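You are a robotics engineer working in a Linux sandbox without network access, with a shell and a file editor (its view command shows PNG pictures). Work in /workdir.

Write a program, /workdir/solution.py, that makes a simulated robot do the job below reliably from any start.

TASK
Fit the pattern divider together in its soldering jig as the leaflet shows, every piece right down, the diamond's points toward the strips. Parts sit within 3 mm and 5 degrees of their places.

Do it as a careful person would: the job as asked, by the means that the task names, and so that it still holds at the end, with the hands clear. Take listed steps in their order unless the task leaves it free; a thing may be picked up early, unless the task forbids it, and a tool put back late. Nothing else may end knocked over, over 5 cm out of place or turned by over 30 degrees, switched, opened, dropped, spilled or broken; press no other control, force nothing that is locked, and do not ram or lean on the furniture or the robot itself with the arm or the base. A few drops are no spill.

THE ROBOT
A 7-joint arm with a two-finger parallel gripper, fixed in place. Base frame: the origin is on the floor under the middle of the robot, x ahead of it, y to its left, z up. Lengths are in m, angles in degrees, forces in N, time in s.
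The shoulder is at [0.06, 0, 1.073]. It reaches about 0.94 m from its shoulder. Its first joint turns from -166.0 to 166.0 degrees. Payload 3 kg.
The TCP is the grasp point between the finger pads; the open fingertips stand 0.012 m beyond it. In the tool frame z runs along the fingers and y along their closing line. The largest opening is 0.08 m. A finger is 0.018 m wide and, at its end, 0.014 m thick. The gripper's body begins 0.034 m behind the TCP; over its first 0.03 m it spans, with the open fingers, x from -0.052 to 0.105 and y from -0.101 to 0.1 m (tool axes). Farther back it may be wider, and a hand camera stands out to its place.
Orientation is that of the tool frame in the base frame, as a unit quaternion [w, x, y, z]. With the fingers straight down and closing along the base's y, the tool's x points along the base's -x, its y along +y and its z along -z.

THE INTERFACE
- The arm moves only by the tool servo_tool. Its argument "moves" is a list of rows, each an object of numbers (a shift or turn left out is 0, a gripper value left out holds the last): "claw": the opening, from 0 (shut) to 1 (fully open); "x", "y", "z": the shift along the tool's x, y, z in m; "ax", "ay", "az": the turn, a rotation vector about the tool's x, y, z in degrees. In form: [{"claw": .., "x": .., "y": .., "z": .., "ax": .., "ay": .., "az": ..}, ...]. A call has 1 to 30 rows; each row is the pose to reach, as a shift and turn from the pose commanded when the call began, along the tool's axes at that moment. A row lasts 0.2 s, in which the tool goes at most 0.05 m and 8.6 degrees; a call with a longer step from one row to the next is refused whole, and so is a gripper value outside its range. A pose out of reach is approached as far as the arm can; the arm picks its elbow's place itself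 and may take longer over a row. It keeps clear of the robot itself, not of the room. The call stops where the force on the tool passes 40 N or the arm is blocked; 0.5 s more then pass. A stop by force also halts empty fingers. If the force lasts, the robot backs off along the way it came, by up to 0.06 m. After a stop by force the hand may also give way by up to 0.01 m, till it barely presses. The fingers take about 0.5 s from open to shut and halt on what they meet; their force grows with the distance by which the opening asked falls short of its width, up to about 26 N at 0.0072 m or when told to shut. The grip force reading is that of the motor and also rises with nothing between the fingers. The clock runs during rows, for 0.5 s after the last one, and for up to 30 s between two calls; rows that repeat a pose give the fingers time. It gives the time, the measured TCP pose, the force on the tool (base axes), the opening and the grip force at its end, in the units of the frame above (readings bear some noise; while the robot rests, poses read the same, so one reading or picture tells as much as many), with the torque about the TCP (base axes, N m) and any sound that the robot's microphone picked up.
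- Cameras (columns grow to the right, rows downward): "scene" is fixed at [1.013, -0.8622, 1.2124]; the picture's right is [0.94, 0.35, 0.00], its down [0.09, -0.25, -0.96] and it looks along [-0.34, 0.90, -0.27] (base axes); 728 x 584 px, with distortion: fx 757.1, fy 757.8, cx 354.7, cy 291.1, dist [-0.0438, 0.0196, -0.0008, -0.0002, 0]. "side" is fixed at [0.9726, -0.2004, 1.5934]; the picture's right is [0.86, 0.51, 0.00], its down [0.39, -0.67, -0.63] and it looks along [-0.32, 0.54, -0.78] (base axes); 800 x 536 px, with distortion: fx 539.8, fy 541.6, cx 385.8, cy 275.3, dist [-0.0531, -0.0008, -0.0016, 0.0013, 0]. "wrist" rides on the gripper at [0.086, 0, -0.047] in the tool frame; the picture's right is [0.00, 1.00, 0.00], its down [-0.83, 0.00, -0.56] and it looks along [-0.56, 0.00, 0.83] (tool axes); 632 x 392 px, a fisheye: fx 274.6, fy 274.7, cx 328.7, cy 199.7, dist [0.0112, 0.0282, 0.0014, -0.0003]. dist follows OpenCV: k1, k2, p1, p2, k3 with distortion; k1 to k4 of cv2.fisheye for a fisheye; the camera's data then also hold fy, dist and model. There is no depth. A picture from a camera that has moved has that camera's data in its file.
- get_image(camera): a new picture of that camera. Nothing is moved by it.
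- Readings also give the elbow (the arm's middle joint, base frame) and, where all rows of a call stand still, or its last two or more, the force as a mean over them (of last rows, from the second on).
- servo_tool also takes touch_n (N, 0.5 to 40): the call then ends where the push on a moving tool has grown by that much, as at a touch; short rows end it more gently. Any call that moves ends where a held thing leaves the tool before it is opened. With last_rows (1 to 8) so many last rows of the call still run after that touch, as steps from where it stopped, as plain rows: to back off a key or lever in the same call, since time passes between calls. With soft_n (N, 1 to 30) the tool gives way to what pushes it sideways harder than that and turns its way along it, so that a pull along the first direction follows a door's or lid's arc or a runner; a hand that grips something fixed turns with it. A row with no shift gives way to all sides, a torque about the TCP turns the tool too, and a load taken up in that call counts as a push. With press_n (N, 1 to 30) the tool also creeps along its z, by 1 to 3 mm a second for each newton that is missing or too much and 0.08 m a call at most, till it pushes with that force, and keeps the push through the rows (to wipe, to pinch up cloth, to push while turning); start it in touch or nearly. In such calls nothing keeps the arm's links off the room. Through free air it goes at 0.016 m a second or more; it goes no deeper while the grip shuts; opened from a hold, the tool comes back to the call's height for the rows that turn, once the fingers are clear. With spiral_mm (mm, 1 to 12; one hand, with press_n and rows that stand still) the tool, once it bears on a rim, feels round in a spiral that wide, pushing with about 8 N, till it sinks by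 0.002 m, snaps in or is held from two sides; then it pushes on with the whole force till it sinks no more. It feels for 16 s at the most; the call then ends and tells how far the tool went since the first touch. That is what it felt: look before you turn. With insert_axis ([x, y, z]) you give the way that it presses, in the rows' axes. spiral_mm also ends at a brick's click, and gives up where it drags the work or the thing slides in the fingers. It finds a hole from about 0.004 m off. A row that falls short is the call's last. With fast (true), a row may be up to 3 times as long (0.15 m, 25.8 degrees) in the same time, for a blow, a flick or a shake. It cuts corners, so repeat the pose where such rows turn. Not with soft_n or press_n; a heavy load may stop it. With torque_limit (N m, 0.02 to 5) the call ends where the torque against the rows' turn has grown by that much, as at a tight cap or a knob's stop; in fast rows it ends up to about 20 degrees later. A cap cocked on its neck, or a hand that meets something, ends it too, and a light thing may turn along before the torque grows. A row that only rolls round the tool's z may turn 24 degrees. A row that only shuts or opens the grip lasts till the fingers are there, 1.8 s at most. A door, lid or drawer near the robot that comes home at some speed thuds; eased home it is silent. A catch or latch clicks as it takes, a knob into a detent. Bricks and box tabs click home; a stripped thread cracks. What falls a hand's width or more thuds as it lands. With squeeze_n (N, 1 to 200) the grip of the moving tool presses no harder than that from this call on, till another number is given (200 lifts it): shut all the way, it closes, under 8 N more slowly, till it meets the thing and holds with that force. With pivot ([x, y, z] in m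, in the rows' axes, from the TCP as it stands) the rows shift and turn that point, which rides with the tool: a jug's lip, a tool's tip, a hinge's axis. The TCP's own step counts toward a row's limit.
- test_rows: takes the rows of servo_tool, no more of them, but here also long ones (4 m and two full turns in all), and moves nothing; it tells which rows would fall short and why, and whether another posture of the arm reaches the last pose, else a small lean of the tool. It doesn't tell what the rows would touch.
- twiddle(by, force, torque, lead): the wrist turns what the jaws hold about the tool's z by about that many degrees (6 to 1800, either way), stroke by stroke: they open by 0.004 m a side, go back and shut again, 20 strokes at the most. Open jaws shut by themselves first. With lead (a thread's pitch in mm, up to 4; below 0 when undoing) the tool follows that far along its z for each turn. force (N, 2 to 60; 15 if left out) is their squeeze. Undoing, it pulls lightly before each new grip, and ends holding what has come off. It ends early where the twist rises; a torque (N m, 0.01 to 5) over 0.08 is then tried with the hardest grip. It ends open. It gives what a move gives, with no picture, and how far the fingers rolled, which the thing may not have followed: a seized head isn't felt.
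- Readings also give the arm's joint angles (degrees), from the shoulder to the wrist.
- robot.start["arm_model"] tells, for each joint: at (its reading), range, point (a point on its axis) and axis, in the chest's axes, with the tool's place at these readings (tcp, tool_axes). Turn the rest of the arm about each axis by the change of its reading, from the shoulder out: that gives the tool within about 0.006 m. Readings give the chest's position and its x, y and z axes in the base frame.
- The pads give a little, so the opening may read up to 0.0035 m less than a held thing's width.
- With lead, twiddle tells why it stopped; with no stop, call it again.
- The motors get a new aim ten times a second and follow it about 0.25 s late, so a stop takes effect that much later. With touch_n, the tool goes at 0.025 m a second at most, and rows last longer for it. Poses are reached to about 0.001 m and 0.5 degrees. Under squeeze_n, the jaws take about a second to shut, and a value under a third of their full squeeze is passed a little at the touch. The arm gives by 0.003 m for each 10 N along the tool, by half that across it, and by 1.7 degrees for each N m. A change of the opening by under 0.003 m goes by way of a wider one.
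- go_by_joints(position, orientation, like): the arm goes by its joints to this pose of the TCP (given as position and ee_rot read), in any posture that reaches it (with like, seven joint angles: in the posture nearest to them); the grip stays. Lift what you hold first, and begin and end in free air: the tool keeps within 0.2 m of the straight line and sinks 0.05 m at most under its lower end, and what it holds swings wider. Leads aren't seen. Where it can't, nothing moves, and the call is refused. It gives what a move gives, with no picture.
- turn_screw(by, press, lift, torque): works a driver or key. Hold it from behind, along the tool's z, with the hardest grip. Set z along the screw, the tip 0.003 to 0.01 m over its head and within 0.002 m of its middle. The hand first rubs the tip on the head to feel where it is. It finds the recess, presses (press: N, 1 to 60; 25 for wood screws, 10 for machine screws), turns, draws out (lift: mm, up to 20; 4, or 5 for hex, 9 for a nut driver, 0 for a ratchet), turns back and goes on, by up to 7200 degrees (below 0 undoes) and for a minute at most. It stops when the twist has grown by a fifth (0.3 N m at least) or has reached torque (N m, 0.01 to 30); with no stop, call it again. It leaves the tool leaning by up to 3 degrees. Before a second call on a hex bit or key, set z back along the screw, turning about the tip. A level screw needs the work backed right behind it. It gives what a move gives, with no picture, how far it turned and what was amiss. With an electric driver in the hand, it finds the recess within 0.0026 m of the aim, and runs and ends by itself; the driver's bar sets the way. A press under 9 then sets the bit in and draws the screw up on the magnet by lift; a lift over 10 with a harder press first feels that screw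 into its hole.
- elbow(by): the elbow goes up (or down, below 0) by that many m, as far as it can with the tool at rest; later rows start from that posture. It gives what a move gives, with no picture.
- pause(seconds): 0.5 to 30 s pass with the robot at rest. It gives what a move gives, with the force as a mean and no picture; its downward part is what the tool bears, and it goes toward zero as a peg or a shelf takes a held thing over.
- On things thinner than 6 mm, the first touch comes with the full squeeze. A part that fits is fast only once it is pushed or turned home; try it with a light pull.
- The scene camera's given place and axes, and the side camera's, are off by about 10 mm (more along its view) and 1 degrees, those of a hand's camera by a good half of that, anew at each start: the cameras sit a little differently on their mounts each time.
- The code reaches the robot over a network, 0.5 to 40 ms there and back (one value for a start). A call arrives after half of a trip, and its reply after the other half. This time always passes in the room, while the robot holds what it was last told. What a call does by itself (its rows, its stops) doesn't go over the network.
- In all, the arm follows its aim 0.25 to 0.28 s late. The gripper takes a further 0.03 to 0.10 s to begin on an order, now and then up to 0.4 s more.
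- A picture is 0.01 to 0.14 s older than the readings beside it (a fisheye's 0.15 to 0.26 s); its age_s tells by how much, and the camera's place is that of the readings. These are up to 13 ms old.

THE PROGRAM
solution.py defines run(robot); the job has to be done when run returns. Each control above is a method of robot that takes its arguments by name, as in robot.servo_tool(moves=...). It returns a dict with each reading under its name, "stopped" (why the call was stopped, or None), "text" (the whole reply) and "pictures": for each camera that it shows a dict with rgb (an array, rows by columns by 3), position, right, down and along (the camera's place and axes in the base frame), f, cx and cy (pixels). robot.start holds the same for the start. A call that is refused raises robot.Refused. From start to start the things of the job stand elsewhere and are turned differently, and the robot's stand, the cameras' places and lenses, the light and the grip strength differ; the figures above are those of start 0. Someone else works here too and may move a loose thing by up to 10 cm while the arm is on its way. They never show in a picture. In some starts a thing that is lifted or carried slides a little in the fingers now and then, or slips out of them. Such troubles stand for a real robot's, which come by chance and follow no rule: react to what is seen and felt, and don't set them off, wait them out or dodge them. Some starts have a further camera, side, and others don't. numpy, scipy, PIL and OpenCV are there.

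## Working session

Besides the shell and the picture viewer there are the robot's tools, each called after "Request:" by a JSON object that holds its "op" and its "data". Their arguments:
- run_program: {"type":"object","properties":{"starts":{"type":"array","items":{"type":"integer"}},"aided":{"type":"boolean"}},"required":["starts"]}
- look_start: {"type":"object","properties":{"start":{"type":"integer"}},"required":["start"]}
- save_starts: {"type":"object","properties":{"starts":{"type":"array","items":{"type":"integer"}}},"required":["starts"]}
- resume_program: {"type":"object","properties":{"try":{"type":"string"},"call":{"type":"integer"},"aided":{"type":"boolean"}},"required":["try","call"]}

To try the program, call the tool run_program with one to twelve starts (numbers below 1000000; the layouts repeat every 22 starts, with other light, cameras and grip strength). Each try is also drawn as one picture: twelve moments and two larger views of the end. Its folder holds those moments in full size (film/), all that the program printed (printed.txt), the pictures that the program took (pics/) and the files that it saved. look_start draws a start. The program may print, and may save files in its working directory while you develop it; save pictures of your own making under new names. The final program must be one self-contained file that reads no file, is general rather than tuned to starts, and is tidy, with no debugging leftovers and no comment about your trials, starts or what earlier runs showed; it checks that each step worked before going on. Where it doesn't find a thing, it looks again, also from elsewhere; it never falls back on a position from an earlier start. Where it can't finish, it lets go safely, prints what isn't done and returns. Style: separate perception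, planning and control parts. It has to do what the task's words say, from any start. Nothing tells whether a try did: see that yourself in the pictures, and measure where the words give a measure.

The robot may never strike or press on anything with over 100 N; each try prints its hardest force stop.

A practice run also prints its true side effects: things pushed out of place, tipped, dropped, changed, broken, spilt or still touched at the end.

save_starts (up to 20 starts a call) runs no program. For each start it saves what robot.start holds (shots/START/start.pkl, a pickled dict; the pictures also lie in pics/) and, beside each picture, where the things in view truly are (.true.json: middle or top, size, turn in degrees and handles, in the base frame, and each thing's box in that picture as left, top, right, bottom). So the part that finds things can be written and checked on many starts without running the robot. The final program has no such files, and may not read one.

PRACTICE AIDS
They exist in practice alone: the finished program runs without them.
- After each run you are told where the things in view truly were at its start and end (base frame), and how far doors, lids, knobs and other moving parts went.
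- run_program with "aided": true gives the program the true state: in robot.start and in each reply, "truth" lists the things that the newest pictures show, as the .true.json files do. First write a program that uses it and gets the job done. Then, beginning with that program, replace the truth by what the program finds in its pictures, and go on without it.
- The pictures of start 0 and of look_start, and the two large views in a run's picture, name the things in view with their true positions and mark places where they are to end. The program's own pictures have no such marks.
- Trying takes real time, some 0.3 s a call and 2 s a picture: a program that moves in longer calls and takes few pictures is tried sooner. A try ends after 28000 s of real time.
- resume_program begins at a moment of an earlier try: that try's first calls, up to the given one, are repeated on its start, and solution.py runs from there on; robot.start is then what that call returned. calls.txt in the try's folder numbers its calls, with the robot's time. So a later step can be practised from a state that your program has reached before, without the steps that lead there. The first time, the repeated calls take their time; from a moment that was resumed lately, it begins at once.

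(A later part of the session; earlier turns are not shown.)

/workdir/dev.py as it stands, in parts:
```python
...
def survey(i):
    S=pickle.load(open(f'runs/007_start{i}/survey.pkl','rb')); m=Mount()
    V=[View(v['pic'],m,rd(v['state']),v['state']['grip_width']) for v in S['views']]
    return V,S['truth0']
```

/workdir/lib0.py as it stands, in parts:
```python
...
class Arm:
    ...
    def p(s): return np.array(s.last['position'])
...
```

```bash
cd /workdir && ls && cat build.sh && cat src/a_geom.py
```

```text
H.pkl
ba.py
build.sh
core.py
dev.py
dump.py
h0.npy
lib0.py
m.py
meas.py
pics
runs
shots
solution.py
src
start0
t1.py
v
#!/bin/bash
cd /workdir; cat src/[a-z]_*.py > core.py
if [ "$1" = final ]; then cp core.py solution.py; elif [ -n "$1" ]; then cat core.py "$@" > solution.py; fi
"""Fit the pattern divider together in its soldering jig.

The program has five parts: geometry, part models, perception, planning and control; the job
itself follows at the end. Poses are 4 x 4 matrices in the base frame, lengths are in metres.
"""
import itertools
from dataclasses import dataclass, field

import cv2
import numpy as np
from scipy import ndimage, optimize, signal
from scipy.spatial.transform import Rotation

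# =============================================================================================
# Geometry
# =============================================================================================

MM = 0.001
UP = np.array([0.0, 0.0, 1.0])


def frame(rotation=None, position=None):
    pose = np.eye(4)
    if rotation is not None:
        pose[:3, :3] = rotation
    if position is not None:
        pose[:3, 3] = position
    return pose


def shift(x=0.0, y=0.0, z=0.0):
    return frame(position=(x, y, z))


def turn(axis, degrees):
    return frame(Rotation.from_euler(axis, degrees, degrees=True).as_matrix())


def invert(pose):
    return frame(pose[:3, :3].T, -pose[:3, :3].T @ pose[:3, 3])


def apply(pose, points):
    return np.asarray(points) @ pose[:3, :3].T + pose[:3, 3]


def nudge(pose, step):
    """The pose after a shift (step[:3]) and a turn about its own origin (step[3:]), base axes."""
    return frame(Rotation.from_rotvec(step[3:]).as_matrix() @ pose[:3, :3], pose[:3, 3] + step[:3])


def difference(start, end):
    """The step that nudges start to end."""
    spin = Rotation.from_matrix(end[:3, :3] @ start[:3, :3].T).as_rotvec()
    return np.r_[end[:3, 3] - start[:3, 3], spin]


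def separation(first, second):
    """Distance (m) and angle (degrees) between two poses."""
    step = difference(first, second)
    return np.linalg.norm(step[:3]), np.degrees(np.linalg.norm(step[3:]))


def unit(vectors):
    return vectors / np.maximum(np.linalg.norm(vectors, axis=-1, keepdims=True), 1e-12)


def heading(vector):
    return np.degrees(np.arctan2(vector[1], vector[0]))


def tilt(pose):
    """Degrees between the pose's z axis and the vertical."""
    return np.degrees(np.arccos(np.clip(pose[2, 2], -1, 1)))


def wrap(degrees, period=360.0):
    return (degrees + period / 2) % period - period / 2


class Boxes:
    """A set of oriented boxes, for lines of sight and for clearances."""

    def __init__(self, poses=(), halves=()):
        self.poses = np.reshape(poses, (-1, 4, 4))
        self.halves = np.reshape(halves, (-1, 3))

    @classmethod
    def spanning(cls, *spans):
        """Boxes given as (x0, x1, y0, y1, z0, z1) in millimetres."""
        spans = np.reshape(spans, (-1, 3, 2)) * MM
        return cls([frame(position=middle) for middle in spans.mean(2)], np.ptp(spans, axis=2) / 2)

    @classmethod
    def union(cls, sets):
        sets = [cls(), *sets]
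        return cls(np.concatenate([s.poses for s in sets]), np.concatenate([s.halves for s in sets]))

    def placed(self, pose):
        return Boxes(pose @ self.poses, self.halves)

    def near(self, points, reach):
        """Those boxes that may come within reach of the points' bounding box."""
        extent = np.einsum("bij,bj->bi", np.abs(self.poses[:, :3, :3]), self.halves) + reach
        middles = self.poses[:, :3, 3]
        keep = np.all((middles + extent > points.min(0)) & (middles - extent < points.max(0)), 1)
        return Boxes(self.poses[keep], self.halves[keep])

    def local(self, points):
        return (points[None] - self.poses[:, None, :3, 3]) @ self.poses[:, :3, :3]

    def hide(self, points, eye):
        """Which points cannot be seen from the eye."""
        if not len(points):
            return np.zeros(0, bool)
        boxes = self.near(np.vstack([points, eye]), 0.0)
        start = boxes.local(points + unit(eye - points) * 0.5 * MM)
        ray = boxes.local(eye[None]) - start
        ray[np.abs(ray) < 1e-9] = 1e-9
        half = boxes.halves[:, None] - 0.25 * MM
        first, second = (-half - start) / ray, (half - start) / ray
        enter, leave = np.minimum(first, second).max(2), np.maximum(first, second).min(2)
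        return np.any((enter < leave) & (leave > 0) & (enter < 1), axis=0)

    def distance(self, points, limit):
        """The least distance of the points from the boxes (negative inside), at most limit."""
        boxes = self.near(points, limit)
        if not len(boxes.poses):
            return limit
        excess = np.abs(boxes.local(points)) - boxes.halves[:, None]
        signed = np.linalg.norm(np.maximum(excess, 0), axis=2) + np.minimum(excess.max(2), 0)
        return min(limit, signed.min())

    def skin(self, spacing):
        """Points spread over the boxes' surfaces."""
        points = []
        for pose, half in zip(self.poses, self.halves):
            ticks = [np.linspace(-1, 1, int(np.ceil(2 * h / spacing)) + 1) for h in half]
            grid = np.stack(np.meshgrid(*ticks), -1).reshape(-1, 3)
            points.append(apply(pose, grid[np.abs(grid).max(1) > 0.999] * half))
        return np.concatenate(points)
```

```bash
cd /workdir && cat src/b_models.py src/c_percep.py && cat dev.py && cat solution.py | tail -80
```

```text
# =============================================================================================
# Models of the parts and of the hand (sizes in millimetres, origins in the parts' middles)
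# =============================================================================================

GRID = (-75, -25, 25, 75)       # where the strips run in the jig
PART_HEIGHT = 26 * MM           # of strips, rings and diamond
JIG_FLOOR = 20 * MM             # above the jig's underside, which is its origin
COMB_HEIGHT = 12 * MM
BOARD_THICKNESS = 9 * MM


class Shape:
    """A part as edge samples (for fitting) and boxes (for sight lines and clearances)."""

    def __init__(self, name, colour, boxes):
        self.name, self.colour, self.boxes = name, colour, boxes
        self.edges = np.zeros((0, 4, 3))    # point, tangent, and the normals of the two faces
        self.skin = boxes.skin(6 * MM)
        self.radius = np.linalg.norm(self.skin, axis=1).max()

    def add_prism(self, axes, outline, low, high, spacing=3.0):
        """Edges of an anticlockwise outline in two axes, drawn out along the third."""
        basis = np.eye(3)[["xyz".index(axis) for axis in axes]]
        corners = np.array(outline, float) @ basis[:2]
        sides = np.roll(corners, -1, 0) - corners
        normals = unit(sides @ basis[:2].T[:, ::-1] * (1, -1)) @ basis[:2]
        samples = []

        def add(start, span, first, second):
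            count = int(np.linalg.norm(span) / spacing + 0.6)
            for k in range(count):
                samples.append([(start + span * (k + 0.5) / count) * MM, unit(span), first, second])

        for i, corner in enumerate(corners):
            add(corner + basis[2] * low, sides[i], normals[i], -basis[2])
            add(corner + basis[2] * high, sides[i], normals[i], basis[2])
            add(corner + basis[2] * low, basis[2] * (high - low), normals[i], normals[i - 1])
        self.edges = np.concatenate([self.edges, samples])
        return self


def rectangle(a0, a1, b0, b1):
    return [(a0, b0), (a1, b0), (a1, b1), (a0, b1)]


def rounded(a0, a1, b0, b1, radius):
    outline = []
    for k, (a, b) in enumerate(rectangle(a0 + radius, a1 - radius, b0 + radius, b1 - radius)):
        for angle in np.radians(180 + 90 * k + np.array([0, 22.5, 45, 67.5, 90])):
            outline.append((a + radius * np.cos(angle), b + radius * np.sin(angle)))
    return outline


def slotted(half_length, low, high, depth, width, chamfer):
    """Outline of a plate with four chamfered slots in its upper edge."""
    outline = [(-half_length, low), (half_length, low), (half_length, high)]
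    for middle in GRID[::-1]:
        side = [(width / 2 + chamfer, high), (width / 2, high - 1.3 * chamfer), (width / 2, high - depth)]
        outline += [(middle + a, b) for a, b in side] + [(middle - a, b) for a, b in side[::-1]]
    return outline + [(-half_length, high)]


def teeth(half_length, width):
    """The stretches between the four slots."""
    ends = [-half_length] + [m + s * width / 2 for m in GRID for s in (-1, 1)] + [half_length]
    return list(zip(ends[::2], ends[1::2]))


def strip_shape(name, colour, half_length, slots_up):
    sign = 1 if slots_up else -1
    spans = [(-half_length, half_length, -1, 1, -13 * sign, -0.5 * sign)]
    spans += [(a, b, -1, 1, -13, 13) for a, b in teeth(half_length, 3.4)]
    outline = [(a, sign * b) for a, b in slotted(half_length, -13, 13, 13.5, 3.4, 1.6)][::sign]
    return Shape(name, colour, Boxes.spanning(*spans)).add_prism("xzy", outline, -1, 1, 2.5)


def tube_shape(name, sides, width, wall):
    """A short upright tube whose section is a regular polygon, width across its flats."""
    count = min(sides, 16)
    half = ((wall / 2, width / 2 * np.tan(np.pi / count), 13),) * count
    poses = [turn("z", 360 * k / count) @ shift(x=(width - wall) / 2 * MM) for k in range(count)]
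    shape = Shape(name, "copper", Boxes(poses, np.array(half) * MM))
    angles = 2 * np.pi * (np.arange(sides) + 0.5) / sides
    circle = np.c_[np.cos(angles), np.sin(angles)] / np.cos(np.pi / sides)
    shape.add_prism("xyz", circle * width / 2, -13, 13, 2.5)
    return shape.add_prism("xyz", circle[::-1] * (width / 2 - wall), -13, 13, 2.5)


def jig_shape():
    spans = [(-108, 108, -100, 100, 0, 19), (-106, 106, -98, 98, 0, 20)]
    spans += [(s * 85, s * 95.5, a, b, 20, 32) for s in (-1, 1) for a, b in teeth(95, 3.4)]
    spans += [(s * 96, s * 104, -95, 95, 20, 32) for s in (-1, 1)]
    shape = Shape("jig", "grey", Boxes.spanning(*spans))
    shape.add_prism("xyz", rectangle(-107.7, 107.7, -99.7, 99.7), 0.5, 19.3, 4.0)
    for low, high in ((85, 95.5), (-95.5, -85)):
        shape.add_prism("yzx", slotted(95, 20, 32, 11.9, 3.4, 1.8), low, high)
    for low, high in ((96.8, 103.7), (-103.7, -96.8)):
        shape.add_prism("xyz", rectangle(low, high, -95, 95), 20, 32, 4.0)
    return shape


def handle_shape():
    """The bridge runs along x; its two channel feet run along y."""
    spans = [(-44, 44, -8, 8, 15, 31), (-76, 76, -6, 6, 13, 15)]
    for s in (-1, 1):
        spans += [(s * 74, s * 76, -6, 6, -21, 15), (s * 71, s * 79, -23, 23, -23, -21),
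                  (s * 71, s * 73, -23, 23, -31, -21), (s * 77, s * 79, -23, 23, -31, -21)]
    shape = Shape("handle", "red", Boxes.spanning(*spans))
    shape.add_prism("yzx", rounded(-8, 8, 15, 31, 3), -43.5, 43.5)
    arch = [(74, -21), (76, -21), (76, 15), (-76, 15), (-76, -21), (-74, -21), (-74, 13), (74, 13)]
    shape.add_prism("xzy", arch, -6, 6)
    channel = [(2, -31), (4, -31), (4, -21), (-4, -21), (-4, -31), (-2, -31), (-2, -23), (2, -23)]
    for middle in (-75, 75):
        shape.add_prism("xzy", [(middle + a, b) for a, b in channel], -23, 23, 2.5)
    return shape


JIG = jig_shape()
LONG_STRIP = strip_shape("long strip", "brass", 95, slots_up=True)
CROSS_STRIP = strip_shape("cross strip", "tin", 83, slots_up=False)
RING = tube_shape("ring", 48, 46, 2)
DIAMOND = tube_shape("diamond", 4, 32, 2)
HANDLE = handle_shape()

DOWN = turn("y", 180)           # the tool with its fingers straight down
FULL_OPENING = 80 * MM
CAMERA_PLACE = np.array([0.086, 0.0, -0.047])
CAMERA_AXIS = unit(np.array([-0.56, 0.0, 0.83]))
PALM = Boxes.spanning((-26, 26, -102, 102, -64, -34), (-34, 34, -104, 104, -110, -64),
                      (-54, -26, -20, 20, -85, -38), (72, 112, -18, 18, -78, -34),
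                      (-50, 50, -50, 50, -220, -110))


def finger_boxes(opening, margin=0.0):
    gap, m = opening / MM / 2, margin / MM
    spans = []
    for s in (-1, 1):
        spans += [(-9 - m, 9 + m, s * (gap - m), s * (gap + 14 + m), -10, 12 + m),
                  (-10 - m, 10 + m, s * (gap + 5 - m), s * (gap + 21 + m), -19, -9),
                  (-11 - m, 11 + m, s * (gap + 5 - m), s * (gap + 27 + m), -36, -18)]
    return Boxes.spanning(*spans)


# =============================================================================================
# Perception
# =============================================================================================

class Mount:
    """How far the hand camera really sits from its reported pose (a pose in camera axes)."""

    def __init__(self):
        self.error = np.eye(4)


class View:
    """One picture with its camera. A hand picture also knows the tool's pose and opening."""

    def __init__(self, picture, mount=None, tool=None, opening=0.0):
        self.rgb = np.asarray(picture["rgb"], np.uint8)
        axes = np.array([picture["right"], picture["down"], picture["along"]], float).T
        self.reported = frame(Rotation.from_matrix(axes).as_matrix(), picture["position"])
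        self.mount, self.tool, self.opening = mount or Mount(), tool, opening
        self.focal = np.array([picture["f"], picture.get("fy", picture["f"])])
        self.centre = np.array([picture["cx"], picture["cy"]])
        self.dist = np.array(picture.get("dist", np.zeros(5)), float)
        self.fisheye = picture.get("model") == "fisheye"
        self.cache = {}

    @property
    def camera(self):
        return self.reported @ self.mount.error

    @property
    def eye(self):
        return self.camera[:3, 3]

    def lens(self, angle):
        return 1 + sum(k * angle ** (2 * i + 2) for i, k in enumerate(self.dist[:4]))

    def project(self, points):
        """Pixels of the points, and which of them lie inside the picture."""
        local = apply(invert(self.camera), points)
        radius = np.maximum(np.hypot(local[..., 0], local[..., 1]), 1e-9)
        angle = np.arctan2(radius, local[..., 2])
        if self.fisheye:
            spread = angle * self.lens(angle)
        else:
            slope = np.tan(np.minimum(angle, 1.2))
            spread = slope * (1 + self.dist[0] * slope ** 2 + self.dist[1] * slope ** 4)
        pixels = local[..., :2] * (spread / radius)[..., None] * self.focal + self.centre
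        inside = (angle < 1.08) & np.all((pixels > 2) & (pixels < np.array(self.rgb.shape[1::-1]) - 3), -1)
        return pixels, inside

    def rays(self, pixels):
        """Directions of fisheye pixels, in camera axes."""
        offset = (pixels - self.centre) / self.focal
        spread = angle = np.linalg.norm(offset, axis=-1, keepdims=True)
        for _ in range(8):
            angle = spread / self.lens(angle)
        return np.concatenate([unit(offset) * np.sin(angle), np.cos(angle)], -1)

    def hand(self):
        """What of the hand may stand in the picture."""
        if self.tool is None:
            return Boxes()
        body = Boxes.spanning((-30, 30, -104, 104, -70, -33))
        return Boxes.union([finger_boxes(self.opening, 1.5 * MM), body]).placed(self.tool)

    def usable(self):
        """A picture that is 1 where the scene shows, and 0 at the hand and the lens's rim."""
        if "usable" not in self.cache:
            mask = np.ones(self.rgb.shape[:2], np.float32)
            if self.tool is not None:
                rows, columns = np.mgrid[0:mask.shape[0]:4, 0:mask.shape[1]:4]
                rays = self.rays(np.stack([columns, rows], -1).reshape(-1, 2) + 1.5)
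                hidden = self.hand().hide(apply(self.camera, rays * 0.25), self.eye) | (rays[:, 2] < 0.47)
                hidden = ndimage.binary_dilation(hidden.reshape(rows.shape), iterations=2)
                mask -= np.kron(hidden, np.ones((4, 4)))[:mask.shape[0], :mask.shape[1]]
            self.cache["usable"] = mask
        return self.cache["usable"]

    def smooth(self):
        if "smooth" not in self.cache:
            self.cache["smooth"] = cv2.GaussianBlur(self.rgb.astype(np.float32), (0, 0), 0.6)
        return self.cache["smooth"]


def sample(image, pixels):
    """The image's values at pixels of any shape, interpolated."""
    flat = np.asarray(pixels, np.float32).reshape(-1, 2)
    padded = np.pad(flat, ((0, -len(flat) % 1024), (0, 0))).reshape(-1, 1024, 2)
    values = cv2.remap(image, padded, None, cv2.INTER_LINEAR, borderMode=cv2.BORDER_REPLICATE)
    return values.reshape(-1, *image.shape[2:])[:len(flat)].reshape(*np.shape(pixels)[:-1], *image.shape[2:])


def plan_grid(middle, half_size, cell, height):
    """Points of a level square, as rows along y by columns along x."""
    ticks = np.arange(-half_size, half_size, cell)
    x, y = np.meshgrid(middle[0] + ticks, middle[1] + ticks)
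    return np.stack([x, y, np.full_like(x, height)], -1)


def calibrate_mount(views, middle):
    """Set the views' mount so that marks around middle agree between the views.

    Returns the marks' places and the median disagreement in pixels.
    """
    grid = plan_grid(middle, 0.33, 0.7 * MM, middle[2])
    sift, marks = cv2.SIFT_create(2500, contrastThreshold=0.008), []
    for view in views:
        pixels, inside = view.project(grid)
        plan = sample(view.rgb, pixels)
        mask = ndimage.minimum_filter(inside & (sample(view.usable(), pixels) > 0.9), 15)
        keys, looks = sift.detectAndCompute(cv2.cvtColor(plan, cv2.COLOR_RGB2GRAY), mask.astype(np.uint8))
        small = [i for i, key in enumerate(keys) if key.size < 10]
        spots = np.reshape([keys[i].pt for i in small], (-1, 2)) - 0.25
        if len(small) > 2:
            marks.append((view, spots, view.rays(sample(pixels.astype(np.float32), spots)), looks[small]))
    cameras, rays = [], []
    for one, other in itertools.combinations(marks, 2):
        for best, second in cv2.BFMatcher().knnMatch(one[3], other[3], k=2):
            i, j = best.queryIdx, best.trainIdx
            if best.distance < 0.72 * second.distance and np.linalg.norm(one[1][i] - other[1][j]) < 70:
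                cameras.append((one[0].reported, other[0].reported))
                rays.append((one[2][i], other[2][j]))
    if len(rays) < 60:
        return np.zeros((0, 3)), np.inf
    cameras, rays = np.array(cameras), np.array(rays)

    def sight_lines(step):
        poses = cameras @ nudge(np.eye(4), step)
        ways = np.einsum("nkij,nkj->nki", poses[..., :3, :3], rays)
        return poses[:, 0, :3, 3], poses[:, 1, :3, 3] - poses[:, 0, :3, 3], ways[:, 0], ways[:, 1]

    def misses(step):
        _, base, first, second = sight_lines(step)
        lever = np.sqrt(np.sum(np.cross(base, first) ** 2 + np.cross(base, second) ** 2, axis=1))
        return np.sum(base * np.cross(first, second), axis=1) / lever * views[0].focal[0]

    step = np.zeros(6)
    for scale in (5, 1, 0.3):
        step = optimize.least_squares(misses, step, loss="cauchy", f_scale=scale, x_scale=MM).x
    views[0].mount.error = nudge(np.eye(4), step)
    for view in views:
        view.cache.pop("usable", None)
    eye, base, first, second = sight_lines(step)
    normal = np.cross(first, second)
    depth = np.sum(np.cross(base, second) * normal, axis=1) / np.sum(normal ** 2, axis=1)
    good = (np.abs(misses(step)) < 0.5) & (np.linalg.norm(normal, axis=1) > 0.3)
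    return (eye + first * depth[:, None])[good], np.median(np.abs(misses(step)))

from core import *
import pickle,time
np.set_printoptions(suppress=True,linewidth=170,precision=3)
def rd(s):
    q=s['ee_rot']; return frame(Rotation.from_quat([*q[1:],q[0]]).as_matrix(),s['position'])
def survey(i):
    S=pickle.load(open(f'runs/007_start{i}/survey.pkl','rb')); m=Mount()
    V=[View(v['pic'],m,rd(v['state']),v['state']['grip_width']) for v in S['views']]
    return V,S['truth0']
import numpy as np, pickle, time
from scipy.spatial.transform import Rotation as Rot
def quat_R(q): return Rot.from_quat([q[1],q[2],q[3],q[0]]).as_matrix()
def Rz(d): return Rot.from_euler('z',d,degrees=True).as_matrix()
DOWN=np.array([[-1.,0,0],[0,1,0],[0,0,-1]])
def down(yaw,pitch=0,roll=0): return Rz(yaw)@DOWN@Rot.from_euler('yx',[pitch,roll],degrees=True).as_matrix()
CAM=np.array([0.086,0,-0.047]); AL=np.array([-0.56,0,0.83])
class Arm:
    def __init__(s,robot):
        s.r=robot; s.last=robot.start; s.log=[]
    @property
    def p(s): return np.array(s.last['position'])
    @property
    def R(s): return quat_R(s.last['ee_rot'])
    def move(s,p,R,claw=None,step=0.04,**kw):
        dp=s.R.T@(np.array(p)-s.p); rv=Rot.from_matrix(s.R.T@R).as_rotvec(degrees=True)
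        n=int(max(1,np.ceil(np.linalg.norm(dp)/step),np.ceil(np.linalg.norm(rv)/8)))
        m=min(n,28)
        rows=[]
        for i in range(1,m+1):
            a=dp*i/n; b=rv*i/n
            row=dict(x=a[0],y=a[1],z=a[2],ax=b[0],ay=b[1],az=b[2])
            if claw is not None: row['claw']=claw
            rows.append({k:float(v) for k,v in row.items()})
        s.last=s.r.servo_tool(moves=rows,**kw)
        if m<n and not s.last['stopped']: return s.move(p,R,claw,step,**kw)
        print('move',np.round(p,4),'err mm',np.round((s.p-p)*1000,1),np.round(Rot.from_matrix(R@s.R.T).as_rotvec(degrees=True),2),s.last['stopped'],s.last['joint angles'],list(s.last.get('pictures',{})))
        return s.last
    def look(s,target,dist,yaw,pitch=0,roll=0):
        R=down(yaw,pitch,roll)
        p=np.array(target)-R@(CAM+AL*dist)
        s.move(p,R)
        return s.snap()
    def snap(s,cam='wrist'):
        r=s.r.get_image(camera=cam)
        s.log.append(r); pickle.dump(s.log,open('log.pkl','wb'))
        return r
def run(robot):
    a=Arm(robot); out=[]
    J=[t for t in robot.start['truth'] if 'jig' in t['name']][0]['centre']; J=np.array([J[0],J[1],0.77])
    az=np.degrees(np.arctan2(J[1],J[0]-0.06)); f=Rz(az)[:,0]; l=Rz(az)[:,1]
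    def look(target,dist,yaw,pitch=0,roll=0,claw=None):
        R=down(yaw,pitch,roll); p=np.array(target)-R@(CAM+AL*dist)
        a.move(p,R,claw=claw)
        st=robot.pause(seconds=0.6); a.last=st
        r=robot.get_image(camera='wrist'); out.append(dict(pic=r['pictures']['wrist'],state={k:v for k,v in st.items() if k not in('truth','pictures')},truth=r['truth']))
    look(J-0.04*f,0.36,az,18)
    look(J-0.09*f+0.24*l,0.27,az+20,20)
    look(J-0.09*f-0.24*l,0.27,az-20,20)
    look(J,0.20,az-80,0)
    look(J,0.19,az,10)
    look(J,0.20,az+90,15,0)
    look(J,0.20,az+180,5)
    pickle.dump(dict(views=out,truth0=robot.start['truth']),open('survey.pkl','wb'))
```

View /workdir/start0/pics/000_side.png

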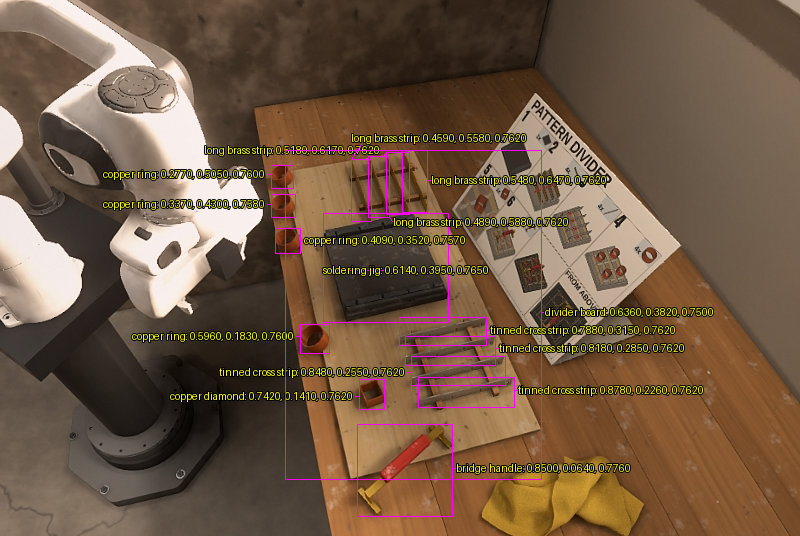

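```bash
cd /workdir && cat m.py && cat dump.py && python -c "
import pickle
S=pickle.load(open('runs/007_start0/survey.pkl','rb'))
for t in S['truth0']: print(t)
" && ls runs runs/007_start0 runs/007_start0/pics && python m.py v/s0.png 3 0.8 runs/007_start0/pics/*wrist*.png
```

```text
import sys,cv2,numpy as np
# m.py out cols scale files...
out,cols,sc=sys.argv[1],int(sys.argv[2]),float(sys.argv[3])
ims=[]
for f in sys.argv[4:]:
    im=cv2.imread(f); im=cv2.resize(im,None,fx=sc,fy=sc,interpolation=cv2.INTER_CUBIC if sc>1 else cv2.INTER_AREA)
    cv2.putText(im,f.split('/')[-1][:-4],(5,20),0,0.6,(0,255,0),2); ims.append(im)
h=max(i.shape[0] for i in ims); w=max(i.shape[1] for i in ims)
ims=[np.pad(i,((0,h-i.shape[0]),(0,w-i.shape[1]),(0,0))) for i in ims]
while len(ims)%cols: ims.append(ims[0]*0)
cv2.imwrite(out,np.vstack([np.hstack(ims[i:i+cols]) for i in range(0,len(ims),cols)]))
import pickle, json, sys, numpy as np, glob
for i in range(22):
    try: s=pickle.load(open(f'shots/{i}/start.pkl','rb'))
    except: continue
    seen={}
    for f in glob.glob(f'shots/{i}/pics/*.true.json'):
        for t in json.load(open(f))['things']:
            seen[(t['name'],tuple(t['centre']))]=t
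    print('==',i,s['position'],list(s['pictures']),len(seen))
    o=''
    last=''
    for k in sorted(seen):
        t=seen[k]
        if 'strip' in t['name'] and t['name']==last: continue
        last=t['name']
        o+=f" {t['name'].split()[-1][:3]}({t['centre'][0]:.2f},{t['centre'][1]:.2f},{t['centre'][2]:.3f},y{t['yaw']:.0f},t{t['tilt']})"
    print(o, {tuple(t['size']) for t in seen.values()} if i in(0,) else len({tuple(t['size']) for t in seen.values()}))
{'name': 'soldering jig', 'centre': [0.614, 0.395, 0.765], 'size': [0.216, 0.2, 0.032], 'yaw': 136.0, 'tilt': 0, 'foot_top_z': [0.749, 0.781]}
{'name': 'long brass strip', 'centre': [0.548, 0.647, 0.762], 'size': [0.19, 0.002, 0.026], 'yaw': -45.0, 'tilt': 0, 'foot_top_z': [0.749, 0.775]}
{'name': 'tinned cross strip', 'centre': [0.788, 0.315, 0.762], 'size': [0.166, 0.002, 0.026], 'yaw': 45.0, 'tilt': 0, 'foot_top_z': [0.749, 0.775]}
{'name': 'copper ring', 'centre': [0.277, 0.505, 0.76], 'size': [0.046, 0.046, 0.026], 'yaw': -54.0, 'tilt': 21, 'foot_top_z': [0.739, 0.782]}
{'name': 'long brass strip', 'centre': [0.518, 0.617, 0.762], 'size': [0.19, 0.002, 0.026], 'yaw': -45.0, 'tilt': 0, 'foot_top_z': [0.749, 0.775]}
{'name': 'tinned cross strip', 'centre': [0.818, 0.285, 0.762], 'size': [0.166, 0.002, 0.026], 'yaw': 45.0, 'tilt': 0, 'foot_top_z': [0.749, 0.775]}
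{'name': 'copper ring', 'centre': [0.337, 0.43, 0.758], 'size': [0.046, 0.046, 0.026], 'yaw': -25.0, 'tilt': 14, 'foot_top_z': [0.738, 0.778]}
{'name': 'long brass strip', 'centre': [0.489, 0.588, 0.762], 'size': [0.19, 0.002, 0.026], 'yaw': -45.0, 'tilt': 0, 'foot_top_z': [0.749, 0.775]}
{'name': 'tinned cross strip', 'centre': [0.848, 0.255, 0.762], 'size': [0.166, 0.002, 0.026], 'yaw': 45.0, 'tilt': 0, 'foot_top_z': [0.749, 0.775]}
{'name': 'copper ring', 'centre': [0.409, 0.352, 0.757], 'size': [0.046, 0.046, 0.026], 'yaw': 54.0, 'tilt': 12, 'foot_top_z': [0.739, 0.776]}
{'name': 'long brass strip', 'centre': [0.459, 0.558, 0.762], 'size': [0.19, 0.002, 0.026], 'yaw': -45.0, 'tilt': 0, 'foot_top_z': [0.749, 0.775]}
{'name': 'tinned cross strip', 'centre': [0.878, 0.226, 0.762], 'size': [0.166, 0.002, 0.026], 'yaw': 45.0, 'tilt': 0, 'foot_top_z': [0.749, 0.775]}
{'name': 'copper ring', 'centre': [0.596, 0.183, 0.76], 'size': [0.046, 0.046, 0.026], 'yaw': -167.0, 'tilt': 19, 'foot_top_z': [0.737, 0.782]}
{'name': 'copper diamond', 'centre': [0.742, 0.141, 0.762], 'size': [0.032, 0.032, 0.026], 'yaw': -37.0, 'tilt': 0, 'foot_top_z': [0.749, 0.775]}
{'name': 'bridge handle', 'centre': [0.85, 0.064, 0.776], 'size': [0.046, 0.158, 0.062], 'yaw': 162.0, 'tilt': 3, 'foot_top_z': [0.74, 0.811]}
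{'name': 'divider board', 'centre': [0.636, 0.382, 0.75], 'size': [0.74, 0.32, 0.02], 'yaw': -45.0, 'tilt': 0, 'foot_top_z': [0.74, 0.76]}
runs:
003_start0
004_start16
005_start0
006_start0
007_start0
007_start1
007_start10
007_start2
007_start3
007_start4
007_start5
007_start6
007_start7
007_start8
007_start9

runs/007_start0:
calls.txt
film
film.png
pics
printed.txt
solution.py
survey.pkl

runs/007_start0/pics:
000_scene.json
000_scene.png
000_side.json
000_side.png
000_wrist.json
000_wrist.png
003_wrist.json
003_wrist.png
007_wrist.json
007_wrist.png
011_wrist.json
011_wrist.png
014_wrist.json
014_wrist.png
018_wrist.json
018_wrist.png
022_wrist.json
022_wrist.png
025_wrist.json
025_wrist.png
```

View /workdir/v/s0.png

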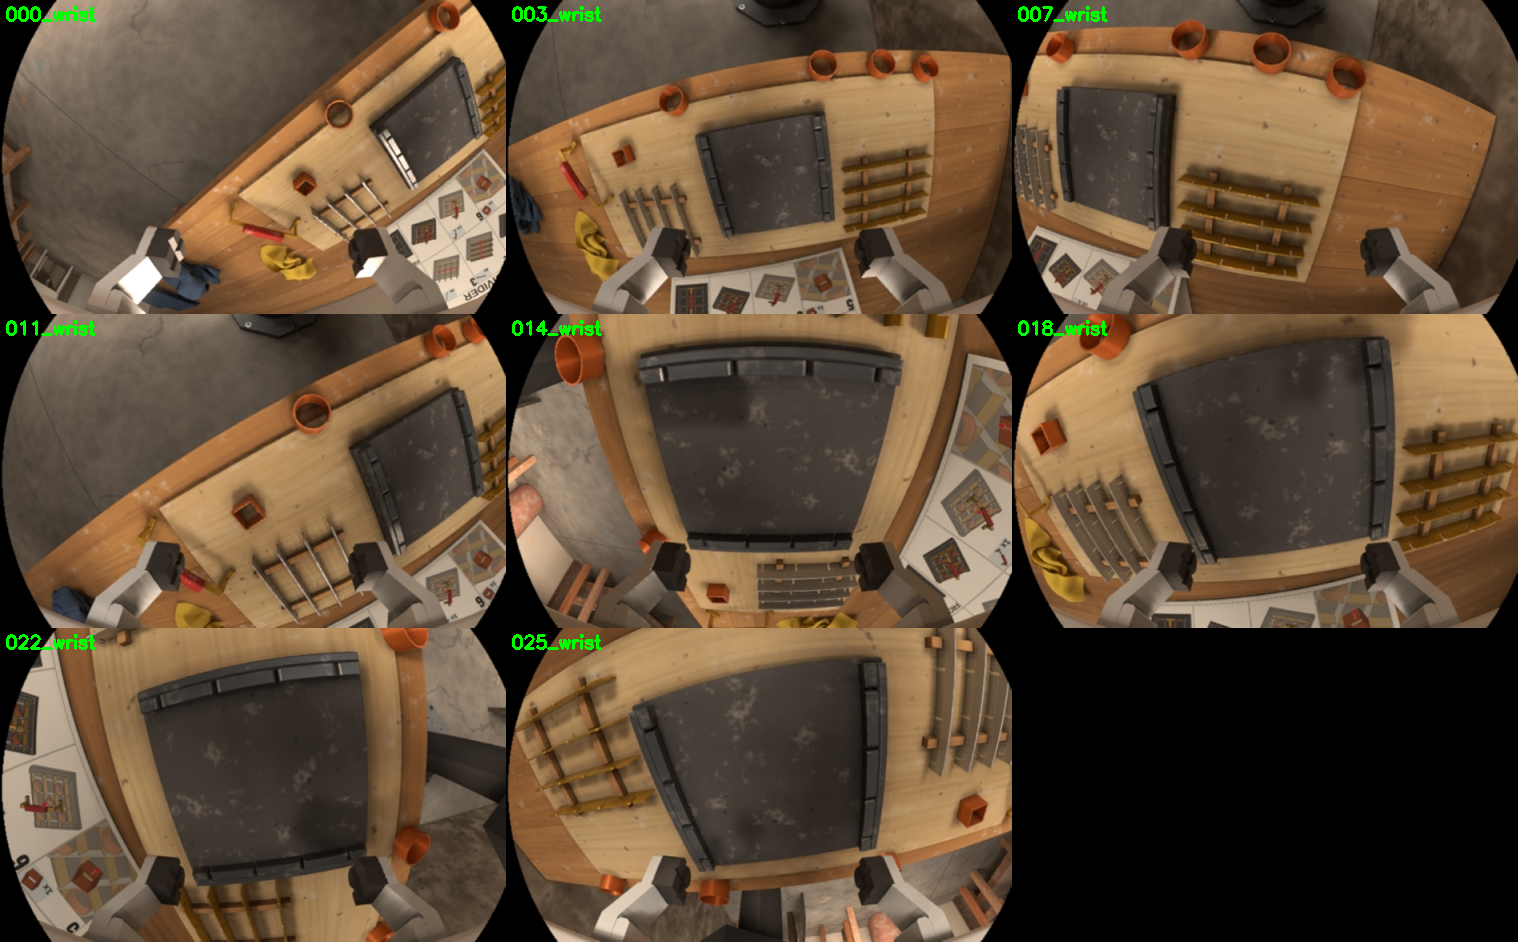

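```bash
cd /workdir && python - <<'E'
import pickle,json,glob,numpy as np
np.set_printoptions(suppress=True,linewidth=170,precision=3)
s=pickle.load(open('shots/0/start.pkl','rb'))
print({k:v for k,v in s.items() if k not in('pictures','text')})
for i in range(22):
    seen={}
    for f in glob.glob(f'shots/{i}/pics/*.true.json'):
        for t in json.load(open(f))['things']:
            seen[(t['name'],tuple(t['centre']))]=t
    o=f'{i:2d} n={len(seen)} '
    for nm in('brass','tinned','handle','diamond','ring'):
        L=[t for t in seen.values() if nm in t['name'] and 'jig' not in t['name']]
        if not L: continue
        t=max(L,key=lambda t:np.hypot(t['centre'][0]-.06,t['centre'][1]))
        az=np.degrees(np.arctan2(t['centre'][1],t['centre'][0]-.06))
        y=t['yaw']+(90 if nm=='handle' else 0)
        o+=f" {nm} r={np.hypot(t['centre'][0]-.06,t['centre'][1]):.3f} rel={(y-az+90)%180-90:4.0f}"
    print(o)
E
```

```text
{'stopped': None, 'time_s': 0.0, 'position': [0.5511, 0.0622, 1.0366], 'ee_rot': [0.0, 0.0, 1.0, 0.0], 'ft_force': [0.2, 0.0, -0.1], 'moment': [0.0, -0.02, -0.01], 'grip_width': 0.0801, 'gripper_force': 0.0, 'joint angles': [7.0, -6.7, 0.2, 131.7, 0.0, 55.0, 7.2], 'elbow': [0.1078, 0.0062, 1.3944], 'chest position': [-0.0001, 0.0001, 1.0729], 'chest axes': [[1.0, 0.0, 0.0], [0.0, 1.0, 0.0], [0.0, 0.0, 1.0]], 'arm_model': {'at': [7.04, -6.69, 0.17, 131.7, 0.02, 54.99, 7.2], 'range': [[-164.0, 164.0], [-99.0, 99.0], [-164.0, 164.0], [6.0, 174.0], [-164.0, 164.0], [-33.0, 179.0], [-209.0, 119.0]], 'point': [[0.06, 0.0, 0.0], [0.06, 0.0, 0.0], [0.0235, -0.0045, 0.3138], [0.1048, 0.0058, 0.3235], [0.4638, 0.0512, 0.1707], [0.4638, 0.0512, 0.1707], [0.5511, 0.0622, 0.0637]], 'axis': [[0.0, 0.0, 1.0], [-0.1226, 0.9925, 0.0], [-0.1156, -0.0143, 0.9932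], [-0.1255, 0.9921, -0.0003], [0.8126, 0.1026, -0.5737], [-0.1253, 0.9921, 0.0], [0.0001, 0.0, -1.0]], 'slides': [False, False, False, False, False, False, False], 'tcp': [0.5511, 0.0622, -0.0363], 'tool_axes': [[-1.0, -0.0001, -0.0001], [-0.0001, 1.0, 0.0], [0.0001, 0.0, -1.0]]}}
 0 n=16  brass r=0.810 rel=  82 tinned r=0.849 rel=  30 handle r=0.793 rel=  67 diamond r=0.696 rel= -49 ring r=0.566 rel=  -6
 1 n=15  brass r=0.770 rel=  78 tinned r=0.780 rel=  28 handle r=0.775 rel=  33 diamond r=0.637 rel= -47 ring r=0.594 rel=  64
 2 n=15  brass r=0.761 rel=  82 tinned r=0.805 rel=  31 handle r=0.708 rel=  36 diamond r=0.579 rel=  71 ring r=0.583 rel=  -9
 3 n=16  brass r=0.819 rel=  79 tinned r=0.824 rel=  27 handle r=0.792 rel=  44 diamond r=0.664 rel= -25 ring r=0.659 rel= -77
 4 n=16  brass r=0.761 rel=  82 tinned r=0.805 rel=  31 handle r=0.828 rel=  53 diamond r=0.630 rel=  23 ring r=0.549 rel=  72
 5 n=16  brass r=0.819 rel=  79 tinned r=0.824 rel=  27 handle r=0.758 rel=  63 diamond r=0.690 rel=  58 ring r=0.596 rel=   5
 6 n=16  brass r=0.830 rel=  75 tinned r=0.804 rel=  23 handle r=0.793 rel=  28 diamond r=0.682 rel=  30 ring r=0.655 rel=   1
 7 n=15  brass r=0.770 rel=  78 tinned r=0.780 rel=  28 handle r=0.680 rel=  60 diamond r=0.546 rel= -20 ring r=0.629 rel=  -3
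 8 n=16  brass r=0.761 rel=  82 tinned r=0.805 rel=  31 handle r=0.838 rel=  52 diamond r=0.642 rel=  26 ring r=0.602 rel= -39
 9 n=15  brass r=0.761 rel=  82 tinned r=0.805 rel=  31 handle r=0.803 rel=  36 diamond r=0.668 rel=  34 ring r=0.546 rel= -87
10 n=16  brass r=0.782 rel=  74 tinned r=0.757 rel=  25 handle r=0.817 rel=  19 diamond r=0.587 rel=  -1 ring r=0.572 rel=  21
11 n=16  brass r=0.755 rel=  85 tinned r=0.833 rel=  34 handle r=0.844 rel= -42 diamond r=0.659 rel=  28 ring r=0.561 rel= -40
12 n=15  brass r=0.819 rel=  79 tinned r=0.824 rel=  27 handle r=0.817 rel=  31 diamond r=0.693 rel=  -2 ring r=0.638 rel=  63
13 n=15  brass r=0.819 rel=  79 tinned r=0.824 rel=  27 handle r=0.883 rel=  33 diamond r=0.714 rel=  18 ring r=0.621 rel=  53
14 n=15  brass r=0.819 rel=  79 tinned r=0.824 rel=  27 handle r=0.817 rel=  31 diamond r=0.633 rel=  12 ring r=0.666 rel=  41
15 n=15  brass r=0.770 rel=  78 tinned r=0.780 rel=  28 handle r=0.735 rel=  83 diamond r=0.563 rel= -31 ring r=0.635 rel= -31
16 n=16  brass r=0.782 rel=  74 tinned r=0.757 rel=  25 handle r=0.707 rel=  48 diamond r=0.611 rel=  32 ring r=0.574 rel= -69
17 n=15  brass r=0.819 rel=  79 tinned r=0.824 rel=  27 handle r=0.761 rel=  16 diamond r=0.681 rel=  52 ring r=0.702 rel= -22
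18 n=15  brass r=0.752 rel=  89 tinned r=0.861 rel=  37 handle r=0.837 rel=  59 diamond r=0.691 rel= -81 ring r=0.571 rel=  30
19 n=15  brass r=0.819 rel=  79 tinned r=0.824 rel=  27 handle r=0.792 rel=  43 diamond r=0.698 rel= -36 ring r=0.636 rel=  69
20 n=16  brass r=0.819 rel=  79 tinned r=0.824 rel=  27 handle r=0.866 rel=  39 diamond r=0.729 rel= -26 ring r=0.660 rel=  75
21 n=16  brass r=0.830 rel=  75 tinned r=0.804 rel=  23 handle r=0.787 rel=  23 diamond r=0.562 rel=   5 ring r=0.654 rel= -32
```

```bash
cd /workdir && python - <<'E'
import pickle,cv2,numpy as np
L=pickle.load(open('runs/005_start0/log.pkl','rb'))
ims=[]
for i in (11,12,14,15):
    r=L[i]; p=r['pictures']['wrist'] if 'pictures' in r else r['pic']
    ims.append(cv2.resize(np.asarray(p['rgb'])[:,:,::-1],None,fx=1.5,fy=1.5,interpolation=cv2.INTER_CUBIC))
cv2.imwrite('v/a.png',np.vstack([np.hstack(ims[:2]),np.hstack(ims[2:])]))
E
```

```text
(no output)
```

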